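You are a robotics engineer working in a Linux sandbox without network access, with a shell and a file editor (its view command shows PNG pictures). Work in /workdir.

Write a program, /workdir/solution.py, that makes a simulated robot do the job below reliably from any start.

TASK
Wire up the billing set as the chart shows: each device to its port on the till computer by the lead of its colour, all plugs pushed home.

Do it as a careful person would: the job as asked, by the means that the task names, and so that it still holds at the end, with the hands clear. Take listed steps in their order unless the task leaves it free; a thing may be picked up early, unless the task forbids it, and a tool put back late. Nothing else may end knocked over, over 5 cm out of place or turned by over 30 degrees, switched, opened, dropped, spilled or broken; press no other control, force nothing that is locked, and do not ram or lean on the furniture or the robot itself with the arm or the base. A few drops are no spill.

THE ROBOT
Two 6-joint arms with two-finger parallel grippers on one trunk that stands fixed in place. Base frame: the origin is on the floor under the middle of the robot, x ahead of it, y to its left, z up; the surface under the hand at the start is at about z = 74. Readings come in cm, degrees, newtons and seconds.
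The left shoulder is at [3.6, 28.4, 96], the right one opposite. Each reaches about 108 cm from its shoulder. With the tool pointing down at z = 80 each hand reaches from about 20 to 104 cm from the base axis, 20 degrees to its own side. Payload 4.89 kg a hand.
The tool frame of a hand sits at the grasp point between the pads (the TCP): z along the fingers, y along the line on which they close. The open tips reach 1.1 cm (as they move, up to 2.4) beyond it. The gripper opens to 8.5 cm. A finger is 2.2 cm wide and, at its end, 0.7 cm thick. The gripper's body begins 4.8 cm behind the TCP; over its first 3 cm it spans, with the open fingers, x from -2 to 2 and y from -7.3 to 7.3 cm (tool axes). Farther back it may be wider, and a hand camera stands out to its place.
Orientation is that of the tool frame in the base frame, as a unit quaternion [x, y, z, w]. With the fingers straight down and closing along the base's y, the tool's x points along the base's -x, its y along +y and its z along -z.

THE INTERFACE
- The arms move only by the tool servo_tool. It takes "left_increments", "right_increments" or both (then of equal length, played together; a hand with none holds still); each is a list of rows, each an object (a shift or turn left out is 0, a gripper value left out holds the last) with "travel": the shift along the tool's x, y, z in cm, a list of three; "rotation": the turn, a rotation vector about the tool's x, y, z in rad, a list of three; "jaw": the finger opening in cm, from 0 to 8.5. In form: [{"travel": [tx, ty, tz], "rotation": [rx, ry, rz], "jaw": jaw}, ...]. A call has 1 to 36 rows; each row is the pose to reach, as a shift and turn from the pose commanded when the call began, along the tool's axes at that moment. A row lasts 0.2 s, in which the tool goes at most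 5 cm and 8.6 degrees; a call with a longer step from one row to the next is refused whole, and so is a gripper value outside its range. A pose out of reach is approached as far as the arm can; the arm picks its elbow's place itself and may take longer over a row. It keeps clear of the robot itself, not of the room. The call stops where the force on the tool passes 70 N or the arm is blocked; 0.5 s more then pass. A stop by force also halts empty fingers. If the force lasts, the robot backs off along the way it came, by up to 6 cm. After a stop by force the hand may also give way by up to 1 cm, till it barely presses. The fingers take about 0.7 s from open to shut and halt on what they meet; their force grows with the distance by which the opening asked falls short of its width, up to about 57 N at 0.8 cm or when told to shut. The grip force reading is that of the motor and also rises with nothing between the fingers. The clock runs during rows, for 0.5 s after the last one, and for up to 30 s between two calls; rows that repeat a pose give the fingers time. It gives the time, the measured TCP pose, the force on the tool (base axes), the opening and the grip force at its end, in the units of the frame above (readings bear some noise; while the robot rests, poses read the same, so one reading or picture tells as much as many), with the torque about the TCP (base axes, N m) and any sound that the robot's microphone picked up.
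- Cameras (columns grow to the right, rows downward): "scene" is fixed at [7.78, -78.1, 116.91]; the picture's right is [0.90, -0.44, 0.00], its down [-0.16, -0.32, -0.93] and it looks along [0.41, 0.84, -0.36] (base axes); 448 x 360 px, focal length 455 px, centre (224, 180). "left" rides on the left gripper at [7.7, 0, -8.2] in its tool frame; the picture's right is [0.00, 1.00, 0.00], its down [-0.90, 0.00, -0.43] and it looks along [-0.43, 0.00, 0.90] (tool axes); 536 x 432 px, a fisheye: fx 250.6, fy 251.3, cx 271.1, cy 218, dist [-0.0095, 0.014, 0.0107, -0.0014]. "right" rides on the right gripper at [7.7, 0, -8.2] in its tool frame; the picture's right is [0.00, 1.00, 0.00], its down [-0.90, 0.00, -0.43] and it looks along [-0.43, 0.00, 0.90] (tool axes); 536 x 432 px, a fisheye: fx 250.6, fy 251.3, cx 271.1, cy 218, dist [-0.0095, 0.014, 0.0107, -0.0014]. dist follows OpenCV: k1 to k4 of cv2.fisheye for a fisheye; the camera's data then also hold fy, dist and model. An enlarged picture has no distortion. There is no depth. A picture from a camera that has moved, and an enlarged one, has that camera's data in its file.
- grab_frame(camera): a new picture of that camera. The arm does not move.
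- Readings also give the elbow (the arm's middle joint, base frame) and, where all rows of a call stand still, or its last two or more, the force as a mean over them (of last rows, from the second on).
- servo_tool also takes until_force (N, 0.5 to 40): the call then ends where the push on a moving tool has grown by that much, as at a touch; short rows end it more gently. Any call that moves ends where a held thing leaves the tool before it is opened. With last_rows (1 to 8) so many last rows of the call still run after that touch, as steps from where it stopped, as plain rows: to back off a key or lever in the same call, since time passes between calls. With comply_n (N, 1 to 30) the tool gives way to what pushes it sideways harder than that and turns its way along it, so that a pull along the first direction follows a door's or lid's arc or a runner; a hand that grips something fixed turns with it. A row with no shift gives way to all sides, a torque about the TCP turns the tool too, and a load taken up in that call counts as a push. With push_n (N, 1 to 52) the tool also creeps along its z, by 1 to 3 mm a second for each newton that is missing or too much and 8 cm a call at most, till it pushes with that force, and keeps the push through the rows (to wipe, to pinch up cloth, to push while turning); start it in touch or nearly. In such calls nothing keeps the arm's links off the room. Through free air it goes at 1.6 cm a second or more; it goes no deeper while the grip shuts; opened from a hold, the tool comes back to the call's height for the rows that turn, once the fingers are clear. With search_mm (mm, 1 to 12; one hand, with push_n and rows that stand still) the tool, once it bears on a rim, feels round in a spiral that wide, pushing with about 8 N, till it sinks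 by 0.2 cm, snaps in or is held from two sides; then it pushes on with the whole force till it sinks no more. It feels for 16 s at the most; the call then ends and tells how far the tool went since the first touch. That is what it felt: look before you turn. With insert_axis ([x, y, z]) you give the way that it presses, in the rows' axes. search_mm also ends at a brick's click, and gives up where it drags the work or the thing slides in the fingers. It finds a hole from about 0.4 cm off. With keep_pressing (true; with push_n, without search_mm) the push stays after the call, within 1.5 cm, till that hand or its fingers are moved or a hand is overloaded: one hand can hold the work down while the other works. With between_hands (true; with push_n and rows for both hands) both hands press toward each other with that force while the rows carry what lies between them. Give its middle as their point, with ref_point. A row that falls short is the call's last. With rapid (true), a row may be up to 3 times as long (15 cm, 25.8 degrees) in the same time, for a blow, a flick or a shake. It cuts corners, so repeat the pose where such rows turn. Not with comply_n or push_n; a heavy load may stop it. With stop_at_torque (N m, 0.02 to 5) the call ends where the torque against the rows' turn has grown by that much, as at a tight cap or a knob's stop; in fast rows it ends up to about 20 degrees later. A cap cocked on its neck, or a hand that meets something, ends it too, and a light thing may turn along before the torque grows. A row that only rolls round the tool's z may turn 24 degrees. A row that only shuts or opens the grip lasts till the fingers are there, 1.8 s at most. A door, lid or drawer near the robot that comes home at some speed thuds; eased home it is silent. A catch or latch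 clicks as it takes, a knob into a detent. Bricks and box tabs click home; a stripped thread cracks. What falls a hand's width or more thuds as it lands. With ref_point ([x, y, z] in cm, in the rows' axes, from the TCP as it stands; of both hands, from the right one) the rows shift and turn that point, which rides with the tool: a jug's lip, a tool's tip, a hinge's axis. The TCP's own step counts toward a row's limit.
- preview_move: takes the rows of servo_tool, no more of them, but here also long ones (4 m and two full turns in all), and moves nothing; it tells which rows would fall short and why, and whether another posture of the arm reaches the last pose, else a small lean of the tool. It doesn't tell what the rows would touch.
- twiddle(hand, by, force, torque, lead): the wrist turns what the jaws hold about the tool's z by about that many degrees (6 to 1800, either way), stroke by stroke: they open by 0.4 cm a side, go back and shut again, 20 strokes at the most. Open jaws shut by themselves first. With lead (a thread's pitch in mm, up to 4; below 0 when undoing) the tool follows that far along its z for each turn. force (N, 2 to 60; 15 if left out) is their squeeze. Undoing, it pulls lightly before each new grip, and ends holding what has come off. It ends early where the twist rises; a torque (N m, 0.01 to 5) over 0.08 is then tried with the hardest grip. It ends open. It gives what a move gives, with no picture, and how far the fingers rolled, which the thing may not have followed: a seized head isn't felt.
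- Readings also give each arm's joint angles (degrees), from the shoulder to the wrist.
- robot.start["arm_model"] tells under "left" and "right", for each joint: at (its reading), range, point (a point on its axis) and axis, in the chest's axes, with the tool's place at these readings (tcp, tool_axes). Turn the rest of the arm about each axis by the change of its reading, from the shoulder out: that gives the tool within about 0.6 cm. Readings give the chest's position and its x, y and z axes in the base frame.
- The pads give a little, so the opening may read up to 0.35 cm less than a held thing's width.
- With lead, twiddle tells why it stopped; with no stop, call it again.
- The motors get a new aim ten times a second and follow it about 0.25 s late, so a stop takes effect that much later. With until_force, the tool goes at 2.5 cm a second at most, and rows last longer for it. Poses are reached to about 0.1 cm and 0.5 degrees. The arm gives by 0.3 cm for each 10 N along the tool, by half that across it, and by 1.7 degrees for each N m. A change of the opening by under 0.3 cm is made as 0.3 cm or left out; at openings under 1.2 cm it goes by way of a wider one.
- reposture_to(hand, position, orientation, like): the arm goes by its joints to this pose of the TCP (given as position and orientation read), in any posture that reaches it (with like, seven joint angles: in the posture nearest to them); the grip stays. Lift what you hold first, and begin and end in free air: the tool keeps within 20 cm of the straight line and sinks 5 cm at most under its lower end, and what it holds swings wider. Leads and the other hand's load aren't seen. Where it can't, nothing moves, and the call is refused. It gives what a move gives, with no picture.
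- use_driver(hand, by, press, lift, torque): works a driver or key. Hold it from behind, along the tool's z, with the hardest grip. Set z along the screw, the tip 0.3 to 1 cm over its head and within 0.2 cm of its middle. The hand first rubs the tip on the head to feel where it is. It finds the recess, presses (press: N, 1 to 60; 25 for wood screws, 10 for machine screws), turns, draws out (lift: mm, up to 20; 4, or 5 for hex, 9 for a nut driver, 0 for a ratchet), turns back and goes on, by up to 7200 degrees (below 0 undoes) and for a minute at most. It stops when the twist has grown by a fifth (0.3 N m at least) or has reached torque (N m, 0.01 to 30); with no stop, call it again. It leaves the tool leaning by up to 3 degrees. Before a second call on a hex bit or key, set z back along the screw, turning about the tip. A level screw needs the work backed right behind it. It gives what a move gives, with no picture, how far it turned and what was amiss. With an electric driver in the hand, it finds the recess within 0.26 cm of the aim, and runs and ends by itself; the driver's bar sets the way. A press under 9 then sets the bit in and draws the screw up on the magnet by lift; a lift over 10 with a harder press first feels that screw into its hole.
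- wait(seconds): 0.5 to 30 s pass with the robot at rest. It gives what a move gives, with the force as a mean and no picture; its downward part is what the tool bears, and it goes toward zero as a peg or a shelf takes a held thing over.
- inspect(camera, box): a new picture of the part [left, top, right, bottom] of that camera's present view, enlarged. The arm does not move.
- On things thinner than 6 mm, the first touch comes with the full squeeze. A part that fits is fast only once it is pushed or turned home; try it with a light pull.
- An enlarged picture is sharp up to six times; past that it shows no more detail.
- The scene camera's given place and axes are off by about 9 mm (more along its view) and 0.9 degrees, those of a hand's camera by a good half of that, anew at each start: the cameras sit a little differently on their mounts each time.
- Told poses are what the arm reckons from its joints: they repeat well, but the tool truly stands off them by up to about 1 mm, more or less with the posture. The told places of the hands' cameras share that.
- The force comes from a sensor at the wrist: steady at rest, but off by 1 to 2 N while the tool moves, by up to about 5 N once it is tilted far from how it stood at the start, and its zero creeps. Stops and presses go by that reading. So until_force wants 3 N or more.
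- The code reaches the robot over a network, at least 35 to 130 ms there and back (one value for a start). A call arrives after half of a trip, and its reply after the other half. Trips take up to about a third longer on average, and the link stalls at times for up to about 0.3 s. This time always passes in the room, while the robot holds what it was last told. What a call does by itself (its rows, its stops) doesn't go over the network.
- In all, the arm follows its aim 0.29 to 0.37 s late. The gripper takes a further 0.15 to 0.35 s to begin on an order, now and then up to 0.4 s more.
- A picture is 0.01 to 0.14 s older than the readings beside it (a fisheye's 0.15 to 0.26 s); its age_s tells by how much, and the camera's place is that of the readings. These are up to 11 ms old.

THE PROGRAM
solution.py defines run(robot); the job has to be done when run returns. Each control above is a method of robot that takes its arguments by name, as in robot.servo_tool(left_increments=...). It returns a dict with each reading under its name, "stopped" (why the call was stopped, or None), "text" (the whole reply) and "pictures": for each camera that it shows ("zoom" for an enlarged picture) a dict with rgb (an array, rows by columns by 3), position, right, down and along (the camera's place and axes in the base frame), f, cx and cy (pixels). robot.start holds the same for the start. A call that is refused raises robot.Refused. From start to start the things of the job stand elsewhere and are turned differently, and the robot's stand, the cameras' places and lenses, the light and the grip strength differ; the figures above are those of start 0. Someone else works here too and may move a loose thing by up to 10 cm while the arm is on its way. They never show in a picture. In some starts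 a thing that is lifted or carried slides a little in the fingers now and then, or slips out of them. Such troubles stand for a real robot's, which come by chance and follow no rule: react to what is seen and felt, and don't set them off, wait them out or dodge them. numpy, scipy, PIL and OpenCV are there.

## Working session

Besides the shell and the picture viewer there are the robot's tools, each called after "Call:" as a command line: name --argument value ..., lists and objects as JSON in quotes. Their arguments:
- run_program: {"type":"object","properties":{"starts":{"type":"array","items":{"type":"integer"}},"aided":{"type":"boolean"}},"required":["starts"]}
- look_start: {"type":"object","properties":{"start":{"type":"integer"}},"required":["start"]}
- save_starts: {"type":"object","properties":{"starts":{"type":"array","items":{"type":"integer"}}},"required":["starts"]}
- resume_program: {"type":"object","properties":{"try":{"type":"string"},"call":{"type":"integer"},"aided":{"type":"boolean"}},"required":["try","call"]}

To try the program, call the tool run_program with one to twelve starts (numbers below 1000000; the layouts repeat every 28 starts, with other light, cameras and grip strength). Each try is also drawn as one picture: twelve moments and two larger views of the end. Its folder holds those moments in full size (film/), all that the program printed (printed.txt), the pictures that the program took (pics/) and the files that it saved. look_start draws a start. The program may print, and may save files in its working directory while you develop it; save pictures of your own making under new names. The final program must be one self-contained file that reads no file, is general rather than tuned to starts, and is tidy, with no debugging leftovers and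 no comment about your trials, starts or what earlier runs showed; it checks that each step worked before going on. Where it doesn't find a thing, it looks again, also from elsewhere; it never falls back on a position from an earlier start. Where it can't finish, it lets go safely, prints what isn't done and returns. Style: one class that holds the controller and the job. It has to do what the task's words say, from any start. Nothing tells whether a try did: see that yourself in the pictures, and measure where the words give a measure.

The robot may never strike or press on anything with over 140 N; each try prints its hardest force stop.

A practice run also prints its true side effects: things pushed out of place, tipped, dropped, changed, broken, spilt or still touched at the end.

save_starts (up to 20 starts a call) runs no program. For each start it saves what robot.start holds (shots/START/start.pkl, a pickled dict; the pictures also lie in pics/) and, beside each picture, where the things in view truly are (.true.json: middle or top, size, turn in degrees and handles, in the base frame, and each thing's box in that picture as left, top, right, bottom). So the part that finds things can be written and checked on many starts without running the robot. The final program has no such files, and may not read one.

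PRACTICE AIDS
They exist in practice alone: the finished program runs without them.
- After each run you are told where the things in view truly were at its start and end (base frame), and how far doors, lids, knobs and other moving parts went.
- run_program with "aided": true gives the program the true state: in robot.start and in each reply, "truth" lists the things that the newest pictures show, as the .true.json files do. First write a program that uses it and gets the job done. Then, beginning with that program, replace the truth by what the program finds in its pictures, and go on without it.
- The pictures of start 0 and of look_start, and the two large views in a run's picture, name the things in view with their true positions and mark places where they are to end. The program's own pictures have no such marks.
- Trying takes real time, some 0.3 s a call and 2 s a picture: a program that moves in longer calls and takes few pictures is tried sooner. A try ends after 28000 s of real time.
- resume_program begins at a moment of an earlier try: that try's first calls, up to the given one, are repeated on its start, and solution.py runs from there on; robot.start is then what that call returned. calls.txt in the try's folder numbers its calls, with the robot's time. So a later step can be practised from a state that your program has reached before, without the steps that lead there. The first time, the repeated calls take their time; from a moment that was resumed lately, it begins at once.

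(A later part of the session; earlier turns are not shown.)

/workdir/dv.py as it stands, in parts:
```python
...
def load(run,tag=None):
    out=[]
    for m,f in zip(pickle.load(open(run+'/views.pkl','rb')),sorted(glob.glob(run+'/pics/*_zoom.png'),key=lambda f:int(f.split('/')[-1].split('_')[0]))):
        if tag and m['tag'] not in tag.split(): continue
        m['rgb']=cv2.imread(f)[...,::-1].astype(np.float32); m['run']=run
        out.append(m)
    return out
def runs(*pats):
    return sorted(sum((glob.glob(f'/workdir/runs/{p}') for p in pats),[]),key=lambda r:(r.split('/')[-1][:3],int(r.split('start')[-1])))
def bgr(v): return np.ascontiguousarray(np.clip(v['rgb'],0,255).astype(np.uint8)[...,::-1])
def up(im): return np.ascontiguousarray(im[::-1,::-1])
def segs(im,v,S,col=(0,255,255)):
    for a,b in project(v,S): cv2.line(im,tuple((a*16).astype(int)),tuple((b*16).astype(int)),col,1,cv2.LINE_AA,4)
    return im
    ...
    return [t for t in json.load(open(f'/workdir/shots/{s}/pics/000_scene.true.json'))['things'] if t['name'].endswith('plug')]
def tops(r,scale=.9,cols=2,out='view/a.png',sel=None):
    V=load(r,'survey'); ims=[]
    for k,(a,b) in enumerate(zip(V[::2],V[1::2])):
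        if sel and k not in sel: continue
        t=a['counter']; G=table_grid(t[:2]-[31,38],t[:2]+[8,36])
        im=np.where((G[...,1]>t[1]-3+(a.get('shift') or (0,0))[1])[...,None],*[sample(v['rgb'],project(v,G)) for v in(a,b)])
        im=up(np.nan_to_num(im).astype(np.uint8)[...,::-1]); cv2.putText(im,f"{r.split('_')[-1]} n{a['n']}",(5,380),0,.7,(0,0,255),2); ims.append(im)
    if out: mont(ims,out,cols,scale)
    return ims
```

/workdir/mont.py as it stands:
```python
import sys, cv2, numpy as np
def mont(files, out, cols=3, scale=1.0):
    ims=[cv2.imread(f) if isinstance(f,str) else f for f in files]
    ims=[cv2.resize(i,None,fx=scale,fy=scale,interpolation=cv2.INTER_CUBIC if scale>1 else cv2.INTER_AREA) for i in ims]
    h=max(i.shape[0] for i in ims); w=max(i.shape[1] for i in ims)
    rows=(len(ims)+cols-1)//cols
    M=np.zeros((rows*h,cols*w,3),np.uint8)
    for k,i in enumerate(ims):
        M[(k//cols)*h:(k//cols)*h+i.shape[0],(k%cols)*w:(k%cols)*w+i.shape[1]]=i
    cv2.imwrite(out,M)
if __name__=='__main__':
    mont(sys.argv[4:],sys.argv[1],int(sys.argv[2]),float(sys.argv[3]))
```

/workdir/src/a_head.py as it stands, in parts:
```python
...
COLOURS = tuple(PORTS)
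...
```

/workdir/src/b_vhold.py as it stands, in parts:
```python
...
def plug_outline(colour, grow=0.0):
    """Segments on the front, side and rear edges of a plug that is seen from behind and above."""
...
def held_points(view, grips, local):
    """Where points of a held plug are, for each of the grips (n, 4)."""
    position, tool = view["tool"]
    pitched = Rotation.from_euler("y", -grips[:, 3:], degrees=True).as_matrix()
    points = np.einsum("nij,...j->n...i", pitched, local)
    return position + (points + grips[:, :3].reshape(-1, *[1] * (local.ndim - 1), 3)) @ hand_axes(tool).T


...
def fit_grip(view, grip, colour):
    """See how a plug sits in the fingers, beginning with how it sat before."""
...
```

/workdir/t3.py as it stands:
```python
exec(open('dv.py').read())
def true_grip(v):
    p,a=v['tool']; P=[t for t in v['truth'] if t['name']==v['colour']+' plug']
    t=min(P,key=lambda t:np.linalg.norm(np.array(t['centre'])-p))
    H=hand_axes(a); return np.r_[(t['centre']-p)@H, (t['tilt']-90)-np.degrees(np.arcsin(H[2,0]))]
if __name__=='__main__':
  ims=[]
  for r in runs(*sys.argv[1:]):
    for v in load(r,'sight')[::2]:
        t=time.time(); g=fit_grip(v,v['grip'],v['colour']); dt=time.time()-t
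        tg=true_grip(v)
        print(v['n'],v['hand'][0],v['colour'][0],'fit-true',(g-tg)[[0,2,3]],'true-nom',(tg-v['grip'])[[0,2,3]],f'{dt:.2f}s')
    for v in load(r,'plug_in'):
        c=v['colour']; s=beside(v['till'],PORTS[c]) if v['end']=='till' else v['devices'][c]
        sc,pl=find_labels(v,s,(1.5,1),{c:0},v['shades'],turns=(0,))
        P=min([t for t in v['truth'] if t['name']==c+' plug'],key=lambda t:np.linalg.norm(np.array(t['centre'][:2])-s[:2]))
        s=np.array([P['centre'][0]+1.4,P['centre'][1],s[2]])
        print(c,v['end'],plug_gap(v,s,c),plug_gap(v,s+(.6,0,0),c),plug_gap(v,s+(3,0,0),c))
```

```bash
cd /workdir && cat > lg.sh <<'E'
#!/bin/bash
# lg.sh RUN [from to] : log without the routine lines
grep -vE '\] (mount|trouble|check|rim [a-z]+ [a-z]+ (0\.9|1\.0)|push )' runs/$1/log.txt | sed -E 's/ +/ /g; s/\[ /[/g; s/ \]/]/g; s/\.00//g' | awk -v a=${2:-0} -v b=${3:-9999} '{n=substr($1,2)+0; if(n>=a&&n<=b)print}' | cut -c1-${W:-200}
E
chmod +x lg.sh; ./lg.sh 016_start1 0 420
```

```text
[22 28s] seek red True 0.94 [54.49 15.83 -0.82] 0.02 None
[22 28s] seek blue True 0.85 [50.97 27.22 -3.3] 0.02 None
[23 28s] seek white True 0.96 [51.99 -31.48 -0.32] 0.01 None
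[23 28s] seek green True 0.78 [54.47 -14.94 0.15] 0 None
[23 28s] seek yellow True 0.95 [52.48 -23.45 -0.09] 0.01 None
[26 32s] survey {r:([26.9 14.4 93.] [29. -29.8 -89.]) b:([40.7 22.8 90.] [41.3 -21.5 -90.]) w:([35. 23.3 92.] [36.1 -20.8 -88.]) g:([49.2 14.4 84.] [43.7 -29.6 -97.]) y:([27.8 30.4 98.] [30.4 -13.6 -8
[26 32s] tug green (right [47.03 -3.39 85.24] 0.40 [34.91 -10.39 85.24])
[32 43s] grasp green {right:(0.32 76.51)}
[45 60s] survey {r:([26.9 14.4 93.] [28.9 -29.9 -89.]) b:([40.7 22.6 89.] [39.4 -21.7 -95.]) w:([35. 23.3 92.] [36.2 -20.8 -90.]) g:([43. 5.2 48.] [45. -34.5 -69.]) y:([27.8 30.3 94.] [30.4 -13.6 -87.
[53 70s] grasp green {left:(2.01 77.01) right:(2.01 76.77)}
[54 71s] lift green () {left:() right:()}
[99 128s] survey {r:([27. 14.3 93.] [28.9 -29.8 -89.]) b:([40.7 22.5 90.] [39.4 -21.7 -95.]) w:([35.1 23.3 92.] [36.2 -20.8 -89.]) y:([27.9 30.4 98.] [30.4 -13.6 -87.])}
[107 139s] grasp blue {left:(1.68 76.76) right:(1.68 76.81)}
[108 140s] lift blue (green) {left:() right:()}
[157 207s] survey {r:([26.9 14.4 93.] [28.9 -29.8 -90.]) w:([35. 23.5 90.] [36. -20.8 -92.]) y:([27.8 30.4 98.] [30.4 -13.6 -87.])}
[165 218s] grasp red {left:(1.72 77.01) right:(1.72 76.73)}
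[166 219s] lift red () {left:() right:()}
[200 266s] seek till False 4.18 [51.64 0.15 -0.58] 0.11 [51.43 0.26 -0.28]
[207 271s] survey {w:([35. 23.3 91.] [36. -20.8 -92.]) y:([27.8 30.4 98.] [30.4 -13.6 -87.])}
[215 282s] grasp white {left:(1.28 77.03) right:(1.28 76.72)}
[216 283s] lift white (red green) {left:() right:()}
[238 315s] rim white till 0.54 white [-0.04 -0.02] [-0.31 0. 0.13 4.19]
[251 332s] PUSH FAILED white till 0 -0.9:-0 -0.6:4 -0.4:8 -0.4:16 -0.4:23 -0.3:29 -0.3:35 -0.2:39 -0.1:43 0.2:41 0.3:48 0.3:56 [2. 6.7]
[253 337s] FORCE sight ([7.2 0.3 -1.5] [0.9 -0.7 0.3])
[254 337s] rim white till 0.15 white [0.36 0.49] [-0.53 0. -0.03 11.25]
[257 341s] seek till False 0.64 [59.56 -4.11 18.8] 0.15 [51.58 0.29 0.04]
[259 343s] seek till False 0.44 [55.73 -10.78 -16.79] 0.10 [51.58 0.29 0.04]
[261 346s] seek till False 0.74 [61.4 -5.88 -8.75] 0.13 [51.58 0.29 0.04]
[262 348s] SHORT sight row 6 (left hand): the force on the tool passed its limit at 70 {left:([1.1 -1.9 -10.06] [0.8 0.6 2.2])}
[265 351s] seek till False 0.59 [62.05 -3.89 -1.97] 0.15 [51.58 0.29 0.04]
[267 353s] seek till False 0.84 [54.64 -10.69 -0.05] 0.04 [51.58 0.29 0.04]
[269 356s] seek till False 0.68 [60.96 -5.72 -8.74] 0.09 [51.58 0.29 0.04]
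[270 358s] SHORT sight row 6 (left hand): the force on the tool passed its limit at 70 {left:([1.15 -1.97 -10.06] [1.4 0.7 2.1])}
[273 361s] seek till False 0.38 [60.92 0.11 8.52] 0.12 [51.58 0.29 0.04]
[275 363s] seek till False 0.84 [54.65 -10.78 -0.14] 0.07 [51.58 0.29 0.04]
[277 366s] seek till False 0.70 [61.34 -5.84 -7.92] 0.15 [51.58 0.29 0.04]
[277 366s] LAY DOWN white left [0.17 0. -2.21 -16.57]
[279 371s] SHORT lay_down row 8 (left hand): the force on the tool changed by as much as w {left:([0.03 0.05 -1.57] [0.6 0.3 1.7])}
[284 378s] seek till False 0.87 [54.61 7.84 -0.39] 0.10 [51.58 0.29 0.04]
[286 378s] seek white True 0.97 [51.78 -29.36 -11.85] 0.01 [52.76 -31.41 0.13]
[288 381s] seek till False 0.64 [59.54 -4.34 -0.67] 0.08 [51.58 0.29 0.04]
[290 383s] seek till False 0.86 [54.9 7.75 -0.36] 0.10 [51.58 0.29 0.04]
[292 385s] seek till False 0.81 [54.51 8.02 -0.9] 0.10 [51.58 0.29 0.04]
[295 388s] survey {w:([37.9 3.7 -27.]) y:([27.8 30.4 89.] [30.3 -13.8 -86.])}
[299 393s] SHORT take row 3 (left hand): the force on the tool passed its limit at 70 {left:([0.24 -0.04 -4.08] [-1.7 2.5 3.7])}
[300 394s] SHORT take row 3 (left hand): the force on the tool changed by as much as w {left:([0.24 -0.06 -6.06] [-1.5 2. 2.8])}
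[300 394s] grasp white {left:(2.72 82.79)}
[305 400s] seek till False 0.88 [54.72 7.85 -1.14] 0.11 [51.58 0.29 0.04]
[306 400s] seek blue True 0.92 [51.31 28.04 0.38] 0.02 [51.34 28.46 -2.16]
[309 403s] seek till False 0.64 [60.94 -13.18 -10.46] 0.15 [51.58 0.29 0.04]
[311 406s] seek till False 0.86 [54.58 7.75 -0.5] 0.12 [51.58 0.29 0.04]
[313 408s] seek till False 0.79 [54.59 7.73 -0.74] 0.14 [51.58 0.29 0.04]
[316 411s] survey {w:([38.2 3.8 -25.]) y:([27.8 29.1 92.] [30.2 -13.4 -87.])}
[322 419s] grasp white {left:(1.33 76.75)}
[322 419s] lift white () {left:()}
[325 424s] SHORT sight {left:([0.46 0.18 -0.46] [-16.9 -0.3 13.3])}
[326 426s] SHORT find_again {left:([-0.52 -0.12 0.48] [1.6 0.5 -0.3])}
[328 428s] seek till False 0.63 [50.58 -2.34 16.95] 0.10 [51.58 0.29 0.04]
[330 430s] seek till False 0.85 [52.1 -5.63 -18.75] 0.12 [51.58 0.29 0.04]
[332 433s] seek till False 0.78 [55.29 5.79 10.15] 0.13 [51.58 0.29 0.04]
[333 436s] FORCE sight ([-7.3 2.1 7.2] [-0.2 -0.1 0.3])
[334 436s] rim white till 0.17 red [0.69 -0.12] [-0.47 0. -0.07 15.51]
[337 440s] seek till False 0.68 [50.56 -2.63 18.22] 0.15 [51.58 0.29 0.04]
[339 442s] seek till False 0.80 [54.52 -10.87 0.93] 0.05 [51.58 0.29 0.04]
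[341 445s] seek till False 0.81 [54.84 5.69 7.21] 0.09 [51.58 0.29 0.04]
[342 449s] FORCE sight ([-4.6 1.4 5.1] [0.2 -0.4 0.4])
[343 449s] rim white till 0.11 red [0.65 0.3] [-0.51 0. -0.02 15.19]
[346 452s] seek till False 0.65 [51. -2.88 -17.69] 0.11 [51.58 0.29 0.04]
[347 455s] FORCE find_again ([4.2 7.8 -1.5] [0.1 -0.4 0.1])
[348 455s] seek till False 0.80 [54.06 -11.02 7.9] 0.09 [51.58 0.29 0.04]
[350 457s] seek till False 0.86 [56.48 6.09 18.63] 0.10 [51.58 0.29 0.04]
[351 461s] FORCE sight ([-2.9 2.3 6.8] [0.4 -0.6 -0.1])
[352 461s] rim white till 0.11 white [-1.53 0.36] [-0.48 0. -0.1 5.63]
[355 464s] seek till False 0.71 [50.68 -2.27 16.45] 0.11 [51.58 0.29 0.04]
[356 467s] FORCE find_again ([4.1 8. -2.3] [-0.2 -0.7 0.])
[357 467s] seek till False 0.72 [52.55 -5.2 -9.38] 0.15 [51.58 0.29 0.04]
[359 470s] seek till False 0.83 [56.28 5.81 16.4] 0.15 [51.58 0.29 0.04]
[359 470s] LAY DOWN white left [0.53 -0. -2.1 0.]
[361 475s] SHORT lay_down row 10 (left hand): the force on the tool changed by as much as {left:([-0.06 0.09 -0.82] [1.4 1.1 3.8])}
[366 482s] seek till False 0.36 [67.99 -14.69 17.73] 0.13 [51.58 0.29 0.04]
[367 482s] seek red False 0.20 [54.1 13.49 14.21] 0.02 [54.59 15.85 -0.53]
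[370 485s] seek till False 0.64 [61.81 -13.12 -0.24] 0.11 [51.58 0.29 0.04]
[371 485s] seek red True 0.92 [53.96 13.65 14.58] 0.02 [54.59 15.85 -0.53]
[373 488s] seek till False 0.83 [56.5 6.17 17.85] 0.13 [51.58 0.29 0.04]
[375 489s] seek till False 0.82 [56.41 6.24 18.22] 0.13 [51.58 0.29 0.04]
[378 492s] survey {w:([41.6 3.3 -34.]) y:([27.9 30.4 97.] [30.4 -13.6 -88.])}
[383 499s] FORCE take ([3.3 2.6 7.1] [0. 0.2 -0.4])
[384 501s] FORCE take ([3.8 4.7 7.] [-0.2 0.1 -0.3])
[384 501s] grasp white {left:(1.33 77.14)}
[384 501s] lift white (red) {left:()}
[387 506s] SHORT sight {left:([0.1 -0.07 -2.08] [-11.3 14.1 53.4])}
[388 508s] SHORT find_again {left:([-0.36 0.11 2.21] [1.1 1.2 -0.5])}
[389 510s] FORCE find_again ([4.8 6.7 -3.8] [0.1 0. 0.5])
[390 510s] seek till False 0.70 [61.2 -4.27 17.18] 0.13 [51.58 0.29 0.04]
[391 512s] FORCE find_again ([4.8 11.9 -6.4] [-0.1 -0.2 0.4])
[392 512s] seek till False 0.81 [52.02 -5.86 -9.96] 0.10 [51.58 0.29 0.04]
[394 515s] seek till False 0.83 [53.95 4.54 18.49] 0.10 [51.58 0.29 0.04]
[395 517s] SHORT sight row 7 (left hand): the force on the tool passed its limit at 91 {left:([1.33 -1.51 -10.26] [0.5 0.5 5.4])}
[396 518s] SHORT find_again {left:([-0.23 -0.09 0.32] [1.3 0.5 0.8])}
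[398 520s] seek till False 1.36 [61.73 -3.74 9.57] 0.12 [51.58 0.29 0.04]
[399 522s] FORCE find_again ([3.3 9.4 -3.5] [0.4 -0.1 -0.5])
[400 522s] seek till False 0.85 [51.76 -5.22 -0.64] 0.11 [51.58 0.29 0.04]
[402 525s] seek till False 0.81 [53.71 4.44 16.85] 0.10 [51.58 0.29 0.04]
[403 527s] SHORT sight row 6 (left hand): the force on the tool passed its limit at 70 {left:([1.32 -1.74 -10.18] [-0.3 1.9 5.4])}
[406 530s] seek till False 0.81 [61.63 -4.05 16.78] 0.15 [51.58 0.29 0.04]
[408 532s] seek till False 0.85 [51.9 -5.89 -8.1] 0.15 [51.58 0.29 0.04]
[410 535s] seek till False 0.83 [53.94 4.51 18.48] 0.11 [51.58 0.29 0.04]
[411 537s] SHORT sight row 6 (left hand): the force on the tool passed its limit at 70 {left:([1.38 -1.83 -10.25] [0.5 0. 5.7])}
[414 540s] seek till False 1.04 [61.84 -4.21 17.2] 0.17 [51.58 0.29 0.04]
[415 542s] FORCE find_again ([3. 6. -2.4] [0.1 -0.6 -0.2])
[416 542s] seek till False 0.87 [51.47 -6.21 -17.65] 0.12 [51.58 0.29 0.04]
[418 545s] seek till False 0.81 [53.88 4.49 18.02] 0.07 [51.58 0.29 0.04]
[418 545s] LAY DOWN white left [0.51 -0. -2.49 0.]
[420 550s] SHORT lay_down row 9 (left hand): the force on the tool changed by as much as w {left:([-0.06 -0.02 -1.] [2.2 0.6 3.3])}
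```

View /workdir/runs/016_start1/film.png

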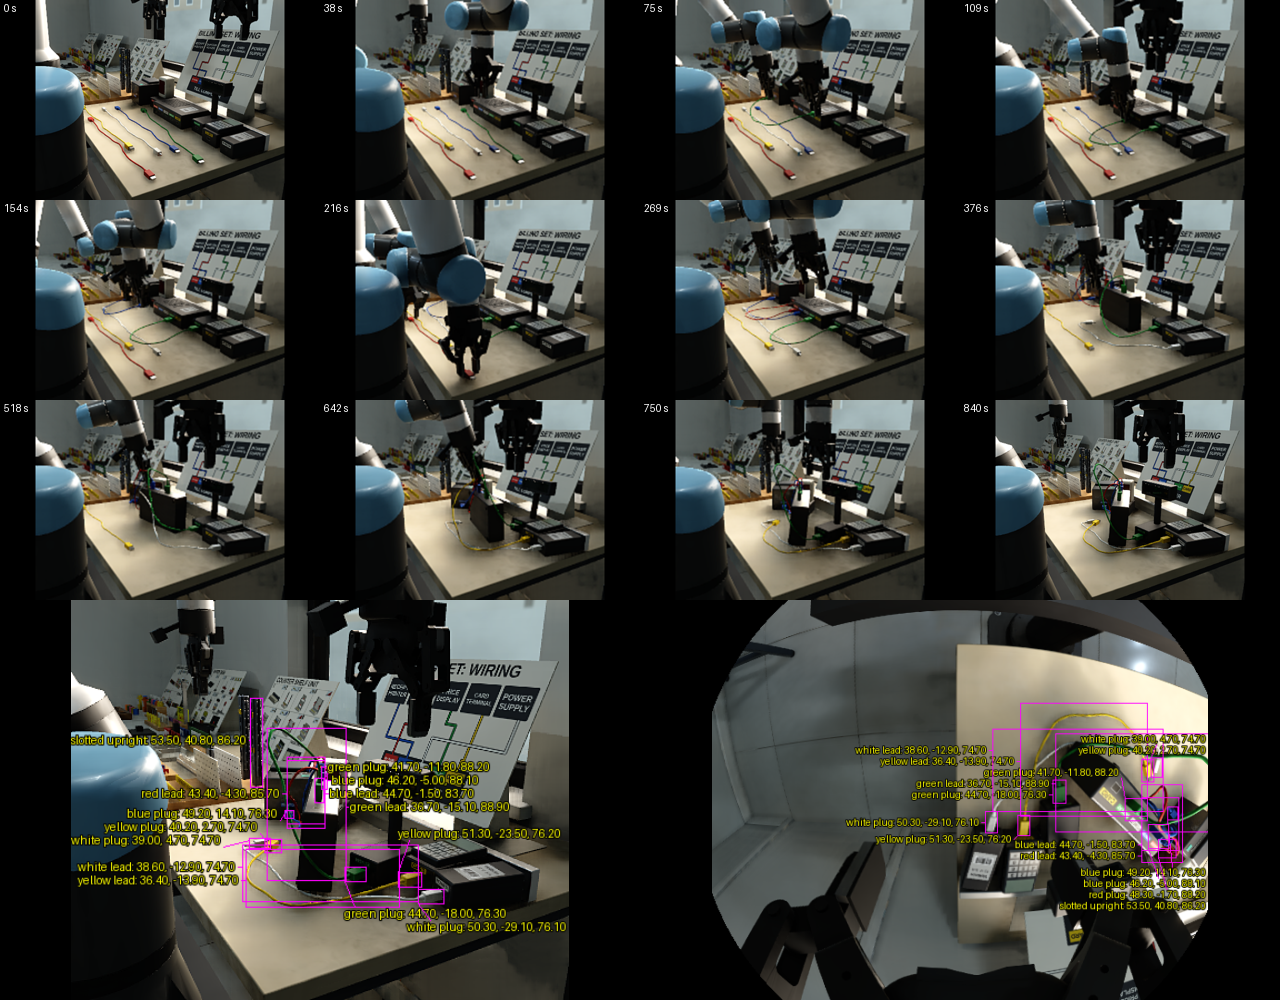

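```bash
cd /workdir && cat > sv.py <<'E'
exec(open('dv.py').read())
# sv.py RUN n1,n2,.. [cols scale]
r='runs/'+sys.argv[1]; ns=[int(x) for x in sys.argv[2].split(',')]
ims=[]
for v in load(r):
    if v['n'] in ns:
        im=up(bgr(v)); im=(255*(im/255)**.75).astype(np.uint8); cv2.putText(im,f"{v['n']} {v['tag']}",(5,30),0,1,(0,0,255),2); ims.append(cv2.resize(im,(536,536)))
        if v['truth'] and v['colour']: print(v['n'],v['tag'],v['tool'][0],v['grip'],[(t['centre'],t['yaw'],t['tilt']) for t in v['truth'] if t['name']==v['colour']+' plug'])
mont(ims,'view/a.png',int(sys.argv[3]) if len(sys.argv)>3 else 4,float(sys.argv[4]) if len(sys.argv)>4 else .6)
E
python3 sv.py 016_start1 238,240,254,257; grep -E '^\[2[2-5][0-9] ' runs/016_start1/log.txt | cut -c1-200; sed -n 248,256p runs/016_start1/calls.txt; grep -h HEARD runs/016*/log.txt | cut -d' ' -f3- | sort | uniq -c
```

```text
238 sight [46.6   0.32 78.2 ] [  0.48   0.    -2.34 -20.77] [([47.5, 0.3, 76.0], -90.0, 111), ([50.6, -31.4, 76.2], -90.0, 90)]
254 sight [45.24  0.32 78.06] [  0.17   0.    -2.21 -16.57] [([45.5, 0.3, 75.8], -90.0, 101), ([50.6, -31.4, 76.2], -90.0, 90)]
257 find_again [42.34  0.28 94.47] [  0.17   0.    -2.21 -16.57] [([42.3, 0.2, 92.2], -90.0, 19), ([50.6, -31.3, 76.2], -92.0, 90)]
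[221 293s] rim white device 0.99 white [-0.12  0.05] [-0.28  0.    0.05 -1.43]
[229 303s] push white device 0 -0.9:-0 -0.5:1 -0.2:5 0.1:7 0.4:8 [2.  1.1]
[236 313s] rim white till 0.99 white [-0.09  0.06] [ -0.1    0.     0.04 -20.77]
[238 315s] rim white till 0.54 white [-0.04 -0.02] [-0.31  0.    0.13  4.19]
[251 332s] PUSH FAILED white till 0 -0.9:-0 -0.6:4 -0.4:8 -0.4:16 -0.4:23 -0.3:29 -0.3:35 -0.2:39 -0.1:43 0.2:41 0.3:48 0.3:56 [2.  6.7]
[253 337s] FORCE sight ([ 7.2  0.3 -1.5] [ 0.9 -0.7  0.3])
[254 337s] rim white till 0.15 white [0.36 0.49] [-0.53  0.   -0.03 11.25]
[257 341s] seek till False 0.64 [59.56 -4.11 18.8 ] 0.15 [51.58  0.29  0.04]
[259 343s] seek till False 0.44 [ 55.73 -10.78 -16.79] 0.10 [51.58  0.29  0.04]
248 328.0 s servo_tool
249 329.4 s servo_tool
250 330.5 s servo_tool
251 331.8 s servo_tool
252 335.7 s servo_tool
253 337.2 s servo_tool
254 337.4 s inspect
255 339.4 s servo_tool
256 341.0 s servo_tool
      1 HEARD release thud
```

View /workdir/view/a.png

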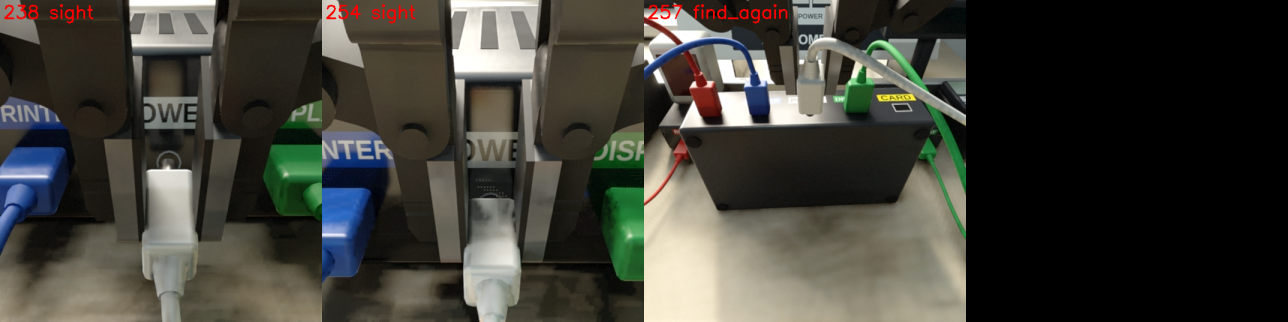

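```bash
cd /workdir && for s in 0 3 4 6 7 9 10 11; do echo "== $s"; W=150 ./lg.sh 016_start$s 27 | grep -vE 'survey|grasp|lift [a-z]+ \(\) \{left:\(\) right:\(\)\}'; done
```

```text
== 0
[85 99s] lift blue (green) {left:() right:()}
[122 154s] seek blue True 0.95 [51.21 28.46 -3.24] 0.02 [51.92 28.64 0.37]
[135 168s] lift white (blue green) {left:(blue) right:()}
[296 362s] END 10
== 3
[74 98s] seek till False 4.27 [51.73 -5.04 -0.24] 0.13 [51.37 -4.78 -0.12]
[88 111s] FORCE take ([-0.2 -0.4 -0.1] [0.6 -0.2 7.5])
[106 134s] FORCE take ([-0.2 0.1 0.] [0.7 0.9 7.1])
[107 135s] lift blue (green) {left:() right:(green)}
[144 189s] seek blue True 0.81 [48.91 23.44 -5.63] 0.02 [49.43 23.69 -2.36]
[157 205s] lift white (blue) {left:(blue) right:()}
[193 257s] seek blue True 0.93 [48.87 22.95 -2.43] 0.03 [48.91 23.44 -5.63]
[226 300s] rim yellow till 0.79 yellow [0.02 0.04] [-0.34 0. 0.1 -2.11]
[247 325s] tug red (left [26.69 8.28 92.] 1.70 [33.69 20.4 92.])
[267 361s] take seated blue device 0 1.73
[317 430s] seek till True 3.76 [51.6 -4.85 -0.17] 0.07 [52.24 -4.63 -0.04]
[341 455s] END 10
== 4
[77 94s] tug green (left [41.09 0.55 45.] 0.40 [41.09 -17.45 45.])
[85 109s] SHORT tug {left:([-0.04 -0.85 -0.02] [-0.4 -0.3 0.2])}
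[89 116s] SHORT release {left:([-0.64 -0.74 11.28] [0. -0.8 -0.3])}
[96 122s] tug green (right [43.69 -13.25 50.19] 0.40 [48.69 -21.91 50.19])
[121 159s] lift green () {right:()}
[148 193s] NO REACH {left:[50.86 3.19 83.]}
[161 208s] lift green () {left:()}
[185 238s] tug blue (left [47.49 4.75 -50.19] 0.40 [38.83 9.75 -50.19])
[204 264s] tug blue (right [46.96 -1.05 -45.] 1.70 [41.96 -9.71 -45.])
[205 264s] NO REACH {right:[46.96 -1.05 -45.]}
[212 270s] tug blue (right [46.96 -0.85 -43.] 1.70 [41.96 -9.51 -43.])
[275 355s] seek till True 4.68 [56.42 5.21 0.28] 0.04 [57.16 5.16 0.45]
[276 355s] seek blue True 0.95 [56.05 33.33 -1.99] 0 [56.61 33.62 1.22]
[289 369s] lift white (yellow) {left:() right:()}
[400 509s] END 10
== 6
[104 127s] lift blue (green) {left:() right:()}
[142 183s] seek blue True 0.85 [48.67 28.34 -4.96] 0 [49.2 28.61 0.9]
[155 198s] lift white (blue green) {left:(blue) right:()}
[319 403s] END 10
== 7
[84 106s] lift white (green) {left:() right:()}
[148 190s] SHORT take row 1 (right hand): the force on the tool passed its limit at 70 {left:([-0.03 -0.04 0.01] [0. -0.5 0.8]) right:([-0.04 -0.05 0.
[155 199s] seek green True 0.68 [53.21 -15.65 5.49] 0.01 [54.49 -14.95 -0.33]
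[158 203s] tug yellow (right [28.14 -15.56 -88.] 1.60 [28.14 -22.56 -88.])
[220 288s] seek till False 4.52 [51.44 0.18 -0.3] 0.12 [52.05 0.31 -0.09]
[222 288s] seek yellow True 0.93 [52.47 -23.35 -0.04] 0.01 [53.19 -23.35 1.2]
[236 305s] lift blue (green yellow) {left:() right:(yellow)}
[256 339s] FORCE present ([0.1 0. 0.4] [1.9 -6.8 -4.1])
[258 341s] rim blue till 0.45 blue [-0.49 0.93] [0.03 0. 0.05 -0.44]
[280 372s] seek till True 3.93 [50.74 1.1 -4.55] 0.07 [50.99 1.45 -0.]
[281 372s] seek blue True 0.91 [50.78 28.63 -5.72] 0 [51.43 28.72 -1.27]
[282 372s] seek green True 0.72 [53.18 -15.03 1.44] 0.01 [53.19 -15.66 5.56]
[282 372s] seek yellow True 0.86 [51.92 -21.27 -14.61] 0.01 [52.47 -23.35 -0.04]
[331 437s] seek red True 0.92 [54.43 16.21 0.55] 0 [54.6 16.14 3.65]
[354 462s] END 10
== 9
[75 97s] tug blue (left [40.43 23.39 97.] 1.70 [42.43 26.86 97.])
[103 136s] lift blue (green) {left:() right:()}
[108 150s] rim blue device 0.64 blue [-0.03 0.02] [0.15 -0. -0.11 1.79]
[110 152s] rim blue device 0.49 blue [-0.04 -0.03] [0.11 -0. -0.16 1.5]
[140 195s] seek blue True 0.73 [51.33 28.35 -2.3] 0.02 [51.52 28.61 0.59]
[157 218s] rim red device 0.50 red [-0.09 0.02] [0.14 -0. -0.06 0.58]
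[159 219s] rim red device 0.54 red [-0.01 0.] [0.16 -0. -0.06 1.87]
[187 259s] seek till True 4.12 [51.55 0.17 -0.18] 0.07 [52.16 0.02 0.02]
[201 274s] lift white (red blue green) {left:(blue) right:()}
[249 342s] lift yellow (red) {left:() right:()}
[269 373s] rim yellow till 0.56 yellow [-0.06 0.03] [0.02 -0. -0.06 0.86]
[308 419s] END 10
== 10
[92 123s] tug green (left [36.66 1.49 85.24] 0.40 [27.66 -14.1 85.24])
[101 140s] SHORT tug row 5 (left hand): the force on the tool changed by as much as w {left:([-0.01 0.03 -0.57] [0.3 0.2 2.])}
[170 231s] lift blue (white green) {left:() right:(white green)}
[171 238s] SHORT lift_out row 8 (right hand): the force on the tool changed by as much as {left:([-1.11 -1.9 0.02] [0. -0.1 0.2]) right:([-0.27 -1.69 
[172 240s] FORCE lift_out ([0.1 0.4 -0.6] [6.6 10.6 -5.7])
[191 269s] rim blue till 0.72 blue [-0.61 -0.61] [0.22 0. -0.06 1.47]
[209 292s] seek blue True 0.95 [47.95 38.46 -7.6] 0.01 [48.5 38.51 -2.88]
[210 292s] seek green True 0.76 [52.99 -7.53 23.58] 0.01 [54.51 -4.74 -0.18]
[210 292s] seek yellow True 0.92 [52.43 -13.86 2.52] 0 [52.41 -13.31 0.03]
[263 366s] seek till True 4.23 [51.45 10.07 -0.05] 0.06 [52.13 9.94 -0.03]
[265 366s] seek green True 0.86 [52.82 -7.18 21.14] 0.01 [52.99 -7.53 23.58]
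[268 370s] tug red (left [25.86 18.69 85.24] 0.40 [27.86 15.22 85.24])
[356 485s] END 10
== 11
[83 114s] seek till False 4.44 [61.25 10.07 -0.08] 0.10 [61.39 10.09 -0.43]
[99 131s] lift white (blue green yellow) {left:() right:()}
[106 146s] LAY DOWN white right [-0.25 0. -1.88 15.17]
[139 191s] lift white (blue green yellow) {right:()}
[177 239s] lift green (blue white) {left:() right:()}
[178 244s] SHORT lift_out row 4 (right hand): the force on the tool changed by as much as {left:([-0.95 0.11 -0.04] [0.3 -3. 0.4]) right:([-0.69 -0.16
[216 297s] seek white True 0.96 [61.84 -21.49 -1.81] 0.01 [61.91 -21.81 0.24]
[219 300s] tug blue (left [50.15 27.86 67.38] 0.40 [44.09 31.36 67.38])
[247 340s] lift blue (white green) {left:() right:(yellow)}
[294 409s] seek blue True 0.95 [60.98 38.75 -5.71] 0.01 [61.96 39.06 -3.06]
[372 511s] END 10
```

```bash
cd /workdir && for s in 2 5 8; do echo "== $s"; W=170 ./lg.sh 016_start$s 27 | grep -vE 'survey|seek [a-z]+ True|lift [a-z]+ \(\) \{left:\(\) right:\(\)\}' | awk '{k=$3" "$4" "$5; if(c[k]++<3)print}' ; done; python3 - <<'E'
exec(open('dv.py').read())
ims=[]
for s in (2,5,8):
    I=tops(f'runs/016_start{s}',out=None); ims+=[I[0],I[-1]]
mont(ims,'view/a.png',2,.9)
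E
```

```text
== 2
[28 32s] tug green (right [51.32 -5.99 -80.54] 0.40 [45.25 -2.49 -80.54])
[33 40s] SHORT take row 5 (right hand): the force on the tool changed by as much as {right:([-0.06 -0.04 -0.68] [-0.9 0. 0.7])}
[33 40s] grasp green {right:(1.80 77.19)}
[43 50s] tug blue (left [48.92 29.81 99.46] 0.40 [39.92 14.22 99.46])
[49 61s] grasp blue {left:(0.32 76.49)}
[62 79s] tug blue (left [48.12 7.61 -36.87] 0.40 [30.12 7.61 -36.87])
[68 89s] grasp blue {left:(0.29 76.52)}
[76 102s] seek till False 4.41 [56.42 5.19 -0.32] 0.09 [56.38 5.23 -0.12]
[89 116s] grasp blue {left:(1.69 76.75)}
[89 116s] lift blue () {left:()}
[120 155s] grasp blue {right:(1.73 77.03)}
[120 155s] lift blue () {right:()}
[138 180s] seek till False 4.46 [56.52 5.16 -0.63] 0.08 [57.04 5.19 -0.33]
[153 195s] grasp red {left:(1.69 77.01) right:(1.73 76.73)}
[191 244s] tug green (right [49.92 -7.99 -67.38] 0.40 [41.26 -12.99 -67.38])
[197 254s] grasp green {right:(0.29 76.49)}
[218 281s] grasp yellow {left:(1.58 76.70) right:(1.58 76.73)}
[269 343s] SHORT take row 5 (right hand): the force on the tool changed by as much as {left:([0.04 -0.01 -0.37] [0.3 0.6 0.4]) right:([-0.05 -0.04 -0.58] [-1.5 -0.9 2.5])
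[269 343s] grasp green {left:(3.38 77.10) right:(3.38 77.58)}
[286 361s] SHORT take row 6 (right hand): the force on the tool changed by as much as {left:([0.02 -0.02 -0.49] [0.2 0.6 0.1]) right:([-0.02 -0.06 -0.56] [-0.6 -0.6 1.9])
[286 361s] grasp green {left:(3.38 77.22) right:(3.46 77.56)}
[303 380s] grasp white {left:(2.66 77.12) right:(2.66 77.72)}
[320 399s] grasp green {left:(3.38 77.07) right:(3.35 77.56)}
[325 406s] seek till False 4.05 [56.58 5.18 -0.27] 0.08 [56.55 5.14 -0.04]
[339 419s] grasp white {left:(2.77 77.12) right:(2.74 77.71)}
[358 440s] grasp green {left:(3.46 77.03) right:(3.46 77.60)}
[377 460s] grasp white {left:(2.77 77.10) right:(2.66 77.71)}
[396 481s] grasp green {left:(3.46 77.07) right:(3.35 77.58)}
[401 490s] END 6
== 5
[32 43s] grasp green {left:(2 76.98)}
[53 70s] grasp green {left:(2 76.71) right:(2 76.72)}
[97 127s] tug blue (left [45.66 3.14 80.54] 0.40 [35.66 3.14 80.54])
[103 138s] grasp blue {left:(0.29 76.52)}
[123 162s] SHORT take row 5 (left hand): the force on the tool changed by as much as w {left:([-0.02 0.01 -0.71] [0.6 -0.8 1.2]) right:([-0.07 -0.07 -0.8] [0.4 -0.4 2.])}
[123 162s] grasp blue {left:(3.17 77.71) right:(3.08 77.80)}
[140 180s] SHORT take row 6 (left hand): the force on the tool changed by as much as w {left:([0.03 0. -0.73] [-0.2 -0.3 0.3]) right:([-0.14 -0.01 -0.7] [0. -0.3 2.])}
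[140 180s] grasp blue {left:(3.11 77.73) right:(3.17 77.70)}
[157 199s] SHORT take row 6 (left hand): the force on the tool changed by as much as w {left:([-0.02 0.13 -0.7] [-0.6 -0.6 0.9]) right:([-0.11 0. -0.68] [0.3 0.1 1.8])}
[157 199s] grasp blue {left:(3.17 77.70) right:(3.11 77.68)}
[175 220s] grasp yellow {left:(1.60 76.72) right:(1.60 76.71)}
[176 222s] lift yellow (white green) {left:() right:()}
[224 286s] grasp white {left:(2.72 77.59) right:(2.68 77.39)}
[241 306s] grasp white {left:(2.72 77.57) right:(2.72 77.23)}
[258 326s] grasp blue {left:(3.11 77.74) right:(3.11 77.70)}
[275 345s] grasp white {left:(2.72 77.58) right:(2.72 77.30)}
[292 365s] grasp blue {left:(3.11 77.75) right:(3.11 77.67)}
[309 384s] grasp white {left:(2.68 77.57) right:(2.72 77.30)}
[319 396s] tug red (left [28.6 5.14 87.] 1.70 [37.6 20.73 87.])
[325 407s] grasp red {left:(1.67 76.70)}
[346 436s] grasp red {left:(1.73 76.73) right:(1.67 76.71)}
[362 458s] PUSH FAILED red device 0 -1.2:6 -1.1:15 -1.0:22 -1.0:30 -0.9:35 -0.8:41 -0.8:47 -0.7:51 [-10.8 5.]
[411 518s] grasp blue {left:(3.17 77.75) right:(3.11 77.68)}
[416 527s] END 6
== 8
[32 42s] grasp yellow {right:(1.59 76.75)}
[53 70s] grasp yellow {left:(1.59 76.73) right:(1.59 76.74)}
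[104 139s] grasp blue {left:(1.72 76.74) right:(1.72 76.77)}
[105 140s] lift blue (yellow) {left:() right:(yellow)}
[112 156s] rim blue device 0.30 blue [-0.07 0.01] [-0.06 0. -0.48 22.98]
[147 204s] tug green (left [52.02 2.85 67.38] 0.40 [45.96 6.35 67.38])
[153 214s] grasp green {left:(0.32 76.49)}
[174 241s] grasp green {left:(2 76.75) right:(2 76.77)}
[175 242s] lift green (yellow) {left:(blue) right:()}
[223 310s] grasp white {left:(1.28 76.77) right:(1.28 76.76)}
[248 346s] rim white till -0.05 white [0.56 0.06] [-0.04 0. 0.05 -2.1]
[254 354s] rim white till 0.23 white [1.22 -0.27] [-0.01 0. -0.12 3.25]
[260 363s] rim white till 0.25 white [1.19 -0.32] [-0.02 0. -0.14 3.16]
[265 371s] FORCE sight ([-3.5 -0.5 6.4] [0.4 -0.3 -0.1])
[270 377s] LAY DOWN white left [0.72 0. -1.63 -27.49]
[272 382s] SHORT lay_down row 10 (left hand): the force on the tool changed by as much as {left:([0. 0.03 -0.37] [-0.1 -0.3 0.7])}
[288 402s] grasp white {right:(1.28 77.04)}
[288 402s] lift white () {right:()}
[307 428s] PUSH FAILED white till 0 -1.0:-1 -0.5:-0 -0.2:2 -0.2:16 -0.2:22 -0.1:30 -0.1:34 0.0:37 0.1:41 0.2:45 0.3:49 0.5:51 [-2.5 1.5]
[331 460s] PUSH FAILED white till 0.20 -1.0:-0 -0.5:-0 -0.5:12 -0.5:18 -0.5:27 -0.5:33 -0.3:36 -0.2:39 -0.2:45 -0.1:54 [-4.6 6.]
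[336 467s] LAY DOWN white right [-0.55 0. -2.03 11.11]
[338 471s] SHORT lay_down row 10 (right hand): the force on the tool changed by as much as {right:([-0.04 0.04 -0.69] [0.7 0. 2.4])}
[354 492s] grasp white {left:(1.28 76.96)}
[354 492s] lift white () {left:(blue)}
[360 499s] LAY DOWN white left [0.52 0. -2.19 -24.81]
[378 523s] grasp white {left:(1.32 77.07)}
[378 523s] lift white () {left:(blue)}
[414 571s] SHORT lay_down row 10 (left hand): the force on the tool changed by as much as {left:([0.01 0.03 -0.16] [-0.6 -0.2 0.4])}
[430 591s] grasp white {right:(1.32 76.69)}
[443 611s] seek till False 4.36 [56.45 -4.82 -0.26] 0.09 [56.86 -4.8 -0.12]
[456 625s] grasp white {left:(1.28 76.94)}
[481 659s] FORCE sight ([-4.2 0.2 5.6] [0.1 0.8 -0.3])
[506 692s] grasp red {left:(1.72 76.72) right:(1.68 76.73)}
[553 756s] grasp white {right:(1.32 76.74)}
[585 798s] grasp white {right:(1.76 76.73)}
[601 818s] grasp white {right:(1.32 77.01)}
[638 870s] END 9
```

View /workdir/view/a.png

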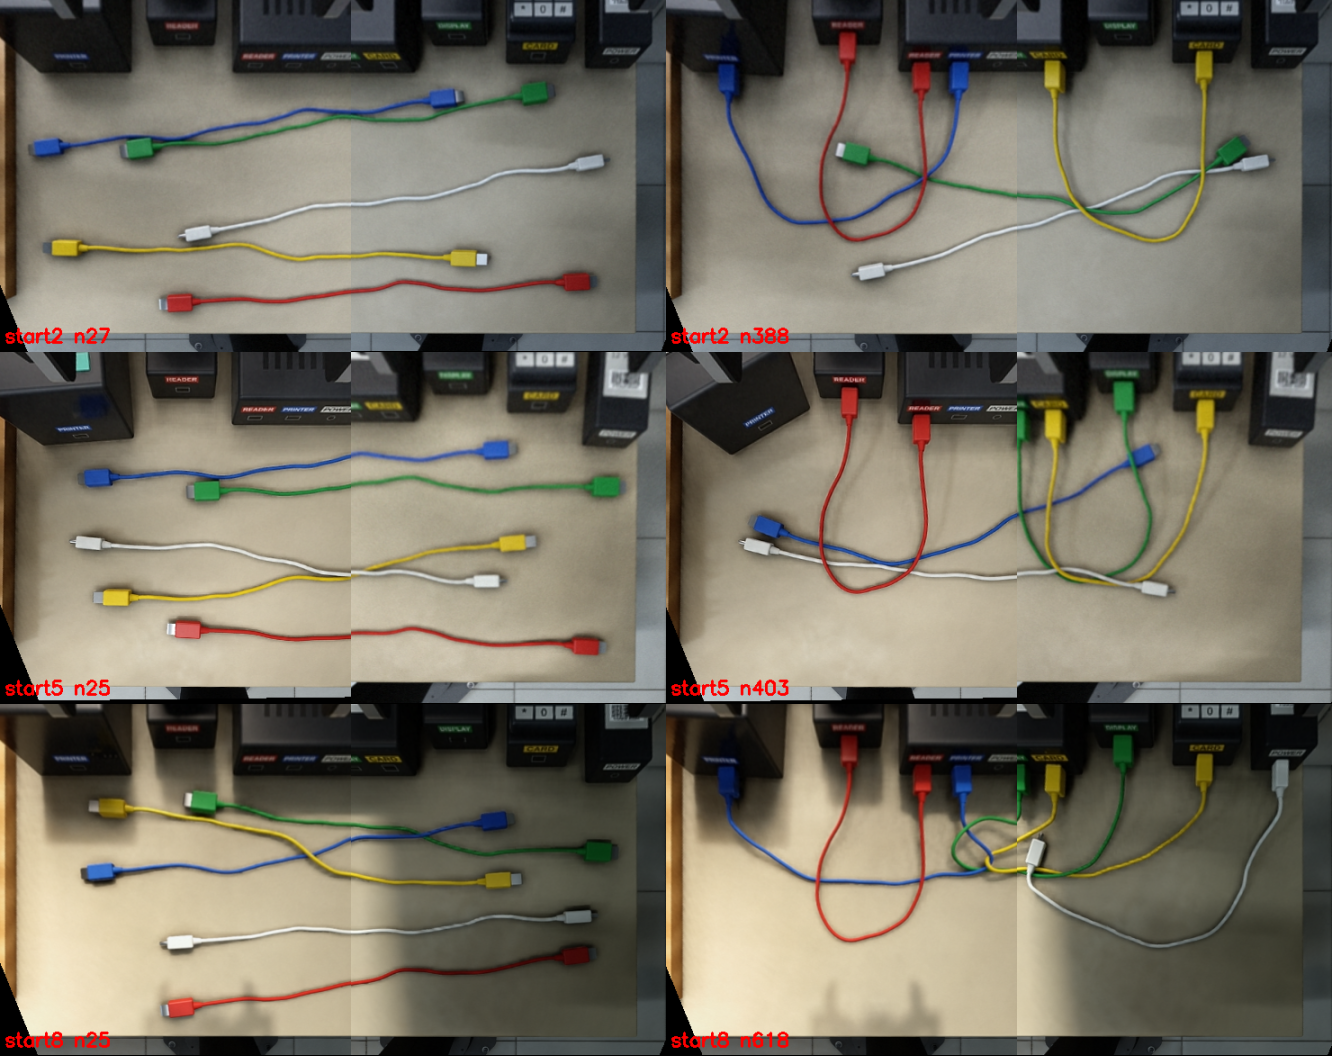

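```bash
cd /workdir && cat > t5.py <<'E'
exec(open('t3.py').read().split("if __name__")[0])
import os
def dataset(pats,cache):
    if os.path.exists(cache): return pickle.load(open(cache,'rb'))
    D=[]
    for r in runs(*pats):
        last={}
        for v in load(r,'sight'):
            if v['grip'] is None or not v['truth']: continue
            try: tg=true_grip(v)
            except ValueError: continue
            if np.linalg.norm(tg[:3])>4: continue
            if v['colour']=='yellow': tg[0]-=.2
            k=(v['hand'],v['colour'],v['end'])
            v['first']= v['n']-last.get(k,(-99,))[0]>22
            if v['first']: last[k]=(v['n'],v['grip'])
            last[k]=(v['n'],last[k][1]); v['nom']=last[k][1]; v['tg']=tg; v['truth']=None; v['rgb']=v['rgb'].astype(np.uint8); D.append(v)
    pickle.dump(D,open(cache,'wb')); return D
if __name__=='__main__':
    D=dataset(['016*'],'/tmp/sights.pkl'); print(len(D))
    R={c:[] for c in COLOURS}; bad=[]
    for v in D:
        w={**v,'rgb':v['rgb'].astype(np.float32)}
        g=fit_grip(w,v['nom'],v['colour']); e=(g-v['tg'])[[0,2,3]]; R[v['colour']].append(e)
        d=(v['tg']-v['nom'])[[0,2,3]]
        if v['first'] and '-s' in sys.argv and (abs(d)>(.25,.15,3)).any(): print(v['run'][-7:],v['n'],v['hand'][0],v['colour'][0],'true slide',d,'err',e)
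        if abs(e[1])>.2 or abs(e[2])>6: bad.append((w,g,e))
    for c,r in R.items(): r=np.array(r); print(c,len(r),'median',np.median(r,0),'p90',np.percentile(abs(r),90,axis=0),'bad',((abs(r[:,1])>.2)|(abs(r[:,2])>6)).sum())
    ims=[]
    for w,g,e in bad[::max(1,len(bad)//15)][:15]:
        im=segs(bgr(w),w,held_points(w,g[None],plug_outline(w['colour']))[0]); im=up(im)[210:,140:400].copy(); cv2.putText(im,f"{w['run'][-2:]} {w['n']} {e.round(1)}",(0,15),0,.5,(0,0,255),1); ims.append(im)
    if ims: mont(ims,'view/a.png',5,1)
E
python3 t5.py -s
```

```text
267
_start0 160 l w true slide [-0.09 -0.01  5.05] err [-0.05  0.1  -3.57]
_start1 58 r g true slide [-0.17  0.07 -3.95] err [ 0.11 -0.12  1.51]
_start1 221 r w true slide [-0.27  0.04 -0.06] err [-0.01  0.01 -1.36]
_start1 236 l w true slide [-0.62 -0.01 -0.06] err [  0.52   0.05 -20.7 ]
_start1 334 l w true slide [-0.64  0.12 35.05] err [  0.17  -0.19 -19.54]
_start2 93 l b true slide [-0.06  0.14 -6.29] err [ 0.19 -0.13  2.12]
_start4 39 r y true slide [-0.25  0.18 -3.06] err [ 0.06 -0.01 -1.22]
_start4 125 r g true slide [-0.05  0.19 -6.06] err [ 0.33 -0.19  1.9 ]
_start4 165 l g true slide [ -0.24   0.36 -12.95] err [ 0.31 -0.02 -0.27]
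_start5 181 r y true slide [-0.3   0.02  0.05] err [ 0.01 -0.08 -0.23]
_start6 229 l y true slide [-0.35  0.06  0.05] err [ 0.1   0.1  -2.56]
_start8 292 r w true slide [-0.6   0.22  8.05] err [  0.61  -0.03 -26.04]
_start8 358 l w true slide [-0.59  0.05  0.94] err [  0.57   0.07 -25.75]
_start8 434 r w true slide [-0.65  0.11  2.05] err [  0.57   0.06 -25.56]
_start8 460 l w true slide [-0.11  0.3  -3.29] err [  0.29   0.32 -26.1 ]
_start8 528 r r true slide [ 0.03 -0.13  5.17] err [ 0.09  0.06 -0.87]
_start8 557 r w true slide [-0.61  0.06  4.05] err [  0.57   0.12 -26.1 ]
_start8 605 r w true slide [-0.32  0.23 -6.18] err [  0.23   0.28 -14.94]
_start9 39 r g true slide [-0.25  0.01  0.05] err [ 0.19  0.03 -0.16]
_start9 125 r b true slide [-0.16 -0.14 10.71] err [ 0.28 -0.03 -0.13]
_start9 173 r r true slide [-0.11 -0.09  4.82] err [ 0.1   0.07 -1.15]
_start9 254 r y true slide [-0.28 -0.03  0.05] err [ 0.19  0.1  -1.04]
start10 73 l w true slide [-0.27  0.01 -0.17] err [ 0.02  0.2  -9.65]
start10 124 r g true slide [-0.09  0.21 -8.06] err [ 0.3  -0.15  0.98]
start10 300 l r true slide [-0.26  0.01  0.17] err [0.12 0.   0.02]
start11 104 r w true slide [-0.68  0.01 -1.95] err [0.34 0.69 5.62]
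start11 252 l b true slide [ 0.07 -0.02  5.17] err [ 0.04 -0.1   0.58]
start11 277 r b true slide [-0.08  0.19 -3.95] err [ 0.06 -0.09  0.04]
red 50 median [ 0.12 -0.02  0.55] p90 [0.24 0.2  2.68] bad 6
blue 44 median [ 0.11 -0.03  0.17] p90 [0.23 0.13 2.12] bad 3
white 83 median [  0.18   0.07 -16.25] p90 [ 0.72  0.37 28.66] bad 52
green 44 median [ 0.1  -0.02  0.26] p90 [0.27 0.16 2.36] bad 3
yellow 46 median [ 0.04  0.05 -0.94] p90 [0.2  0.14 2.48] bad 0
```

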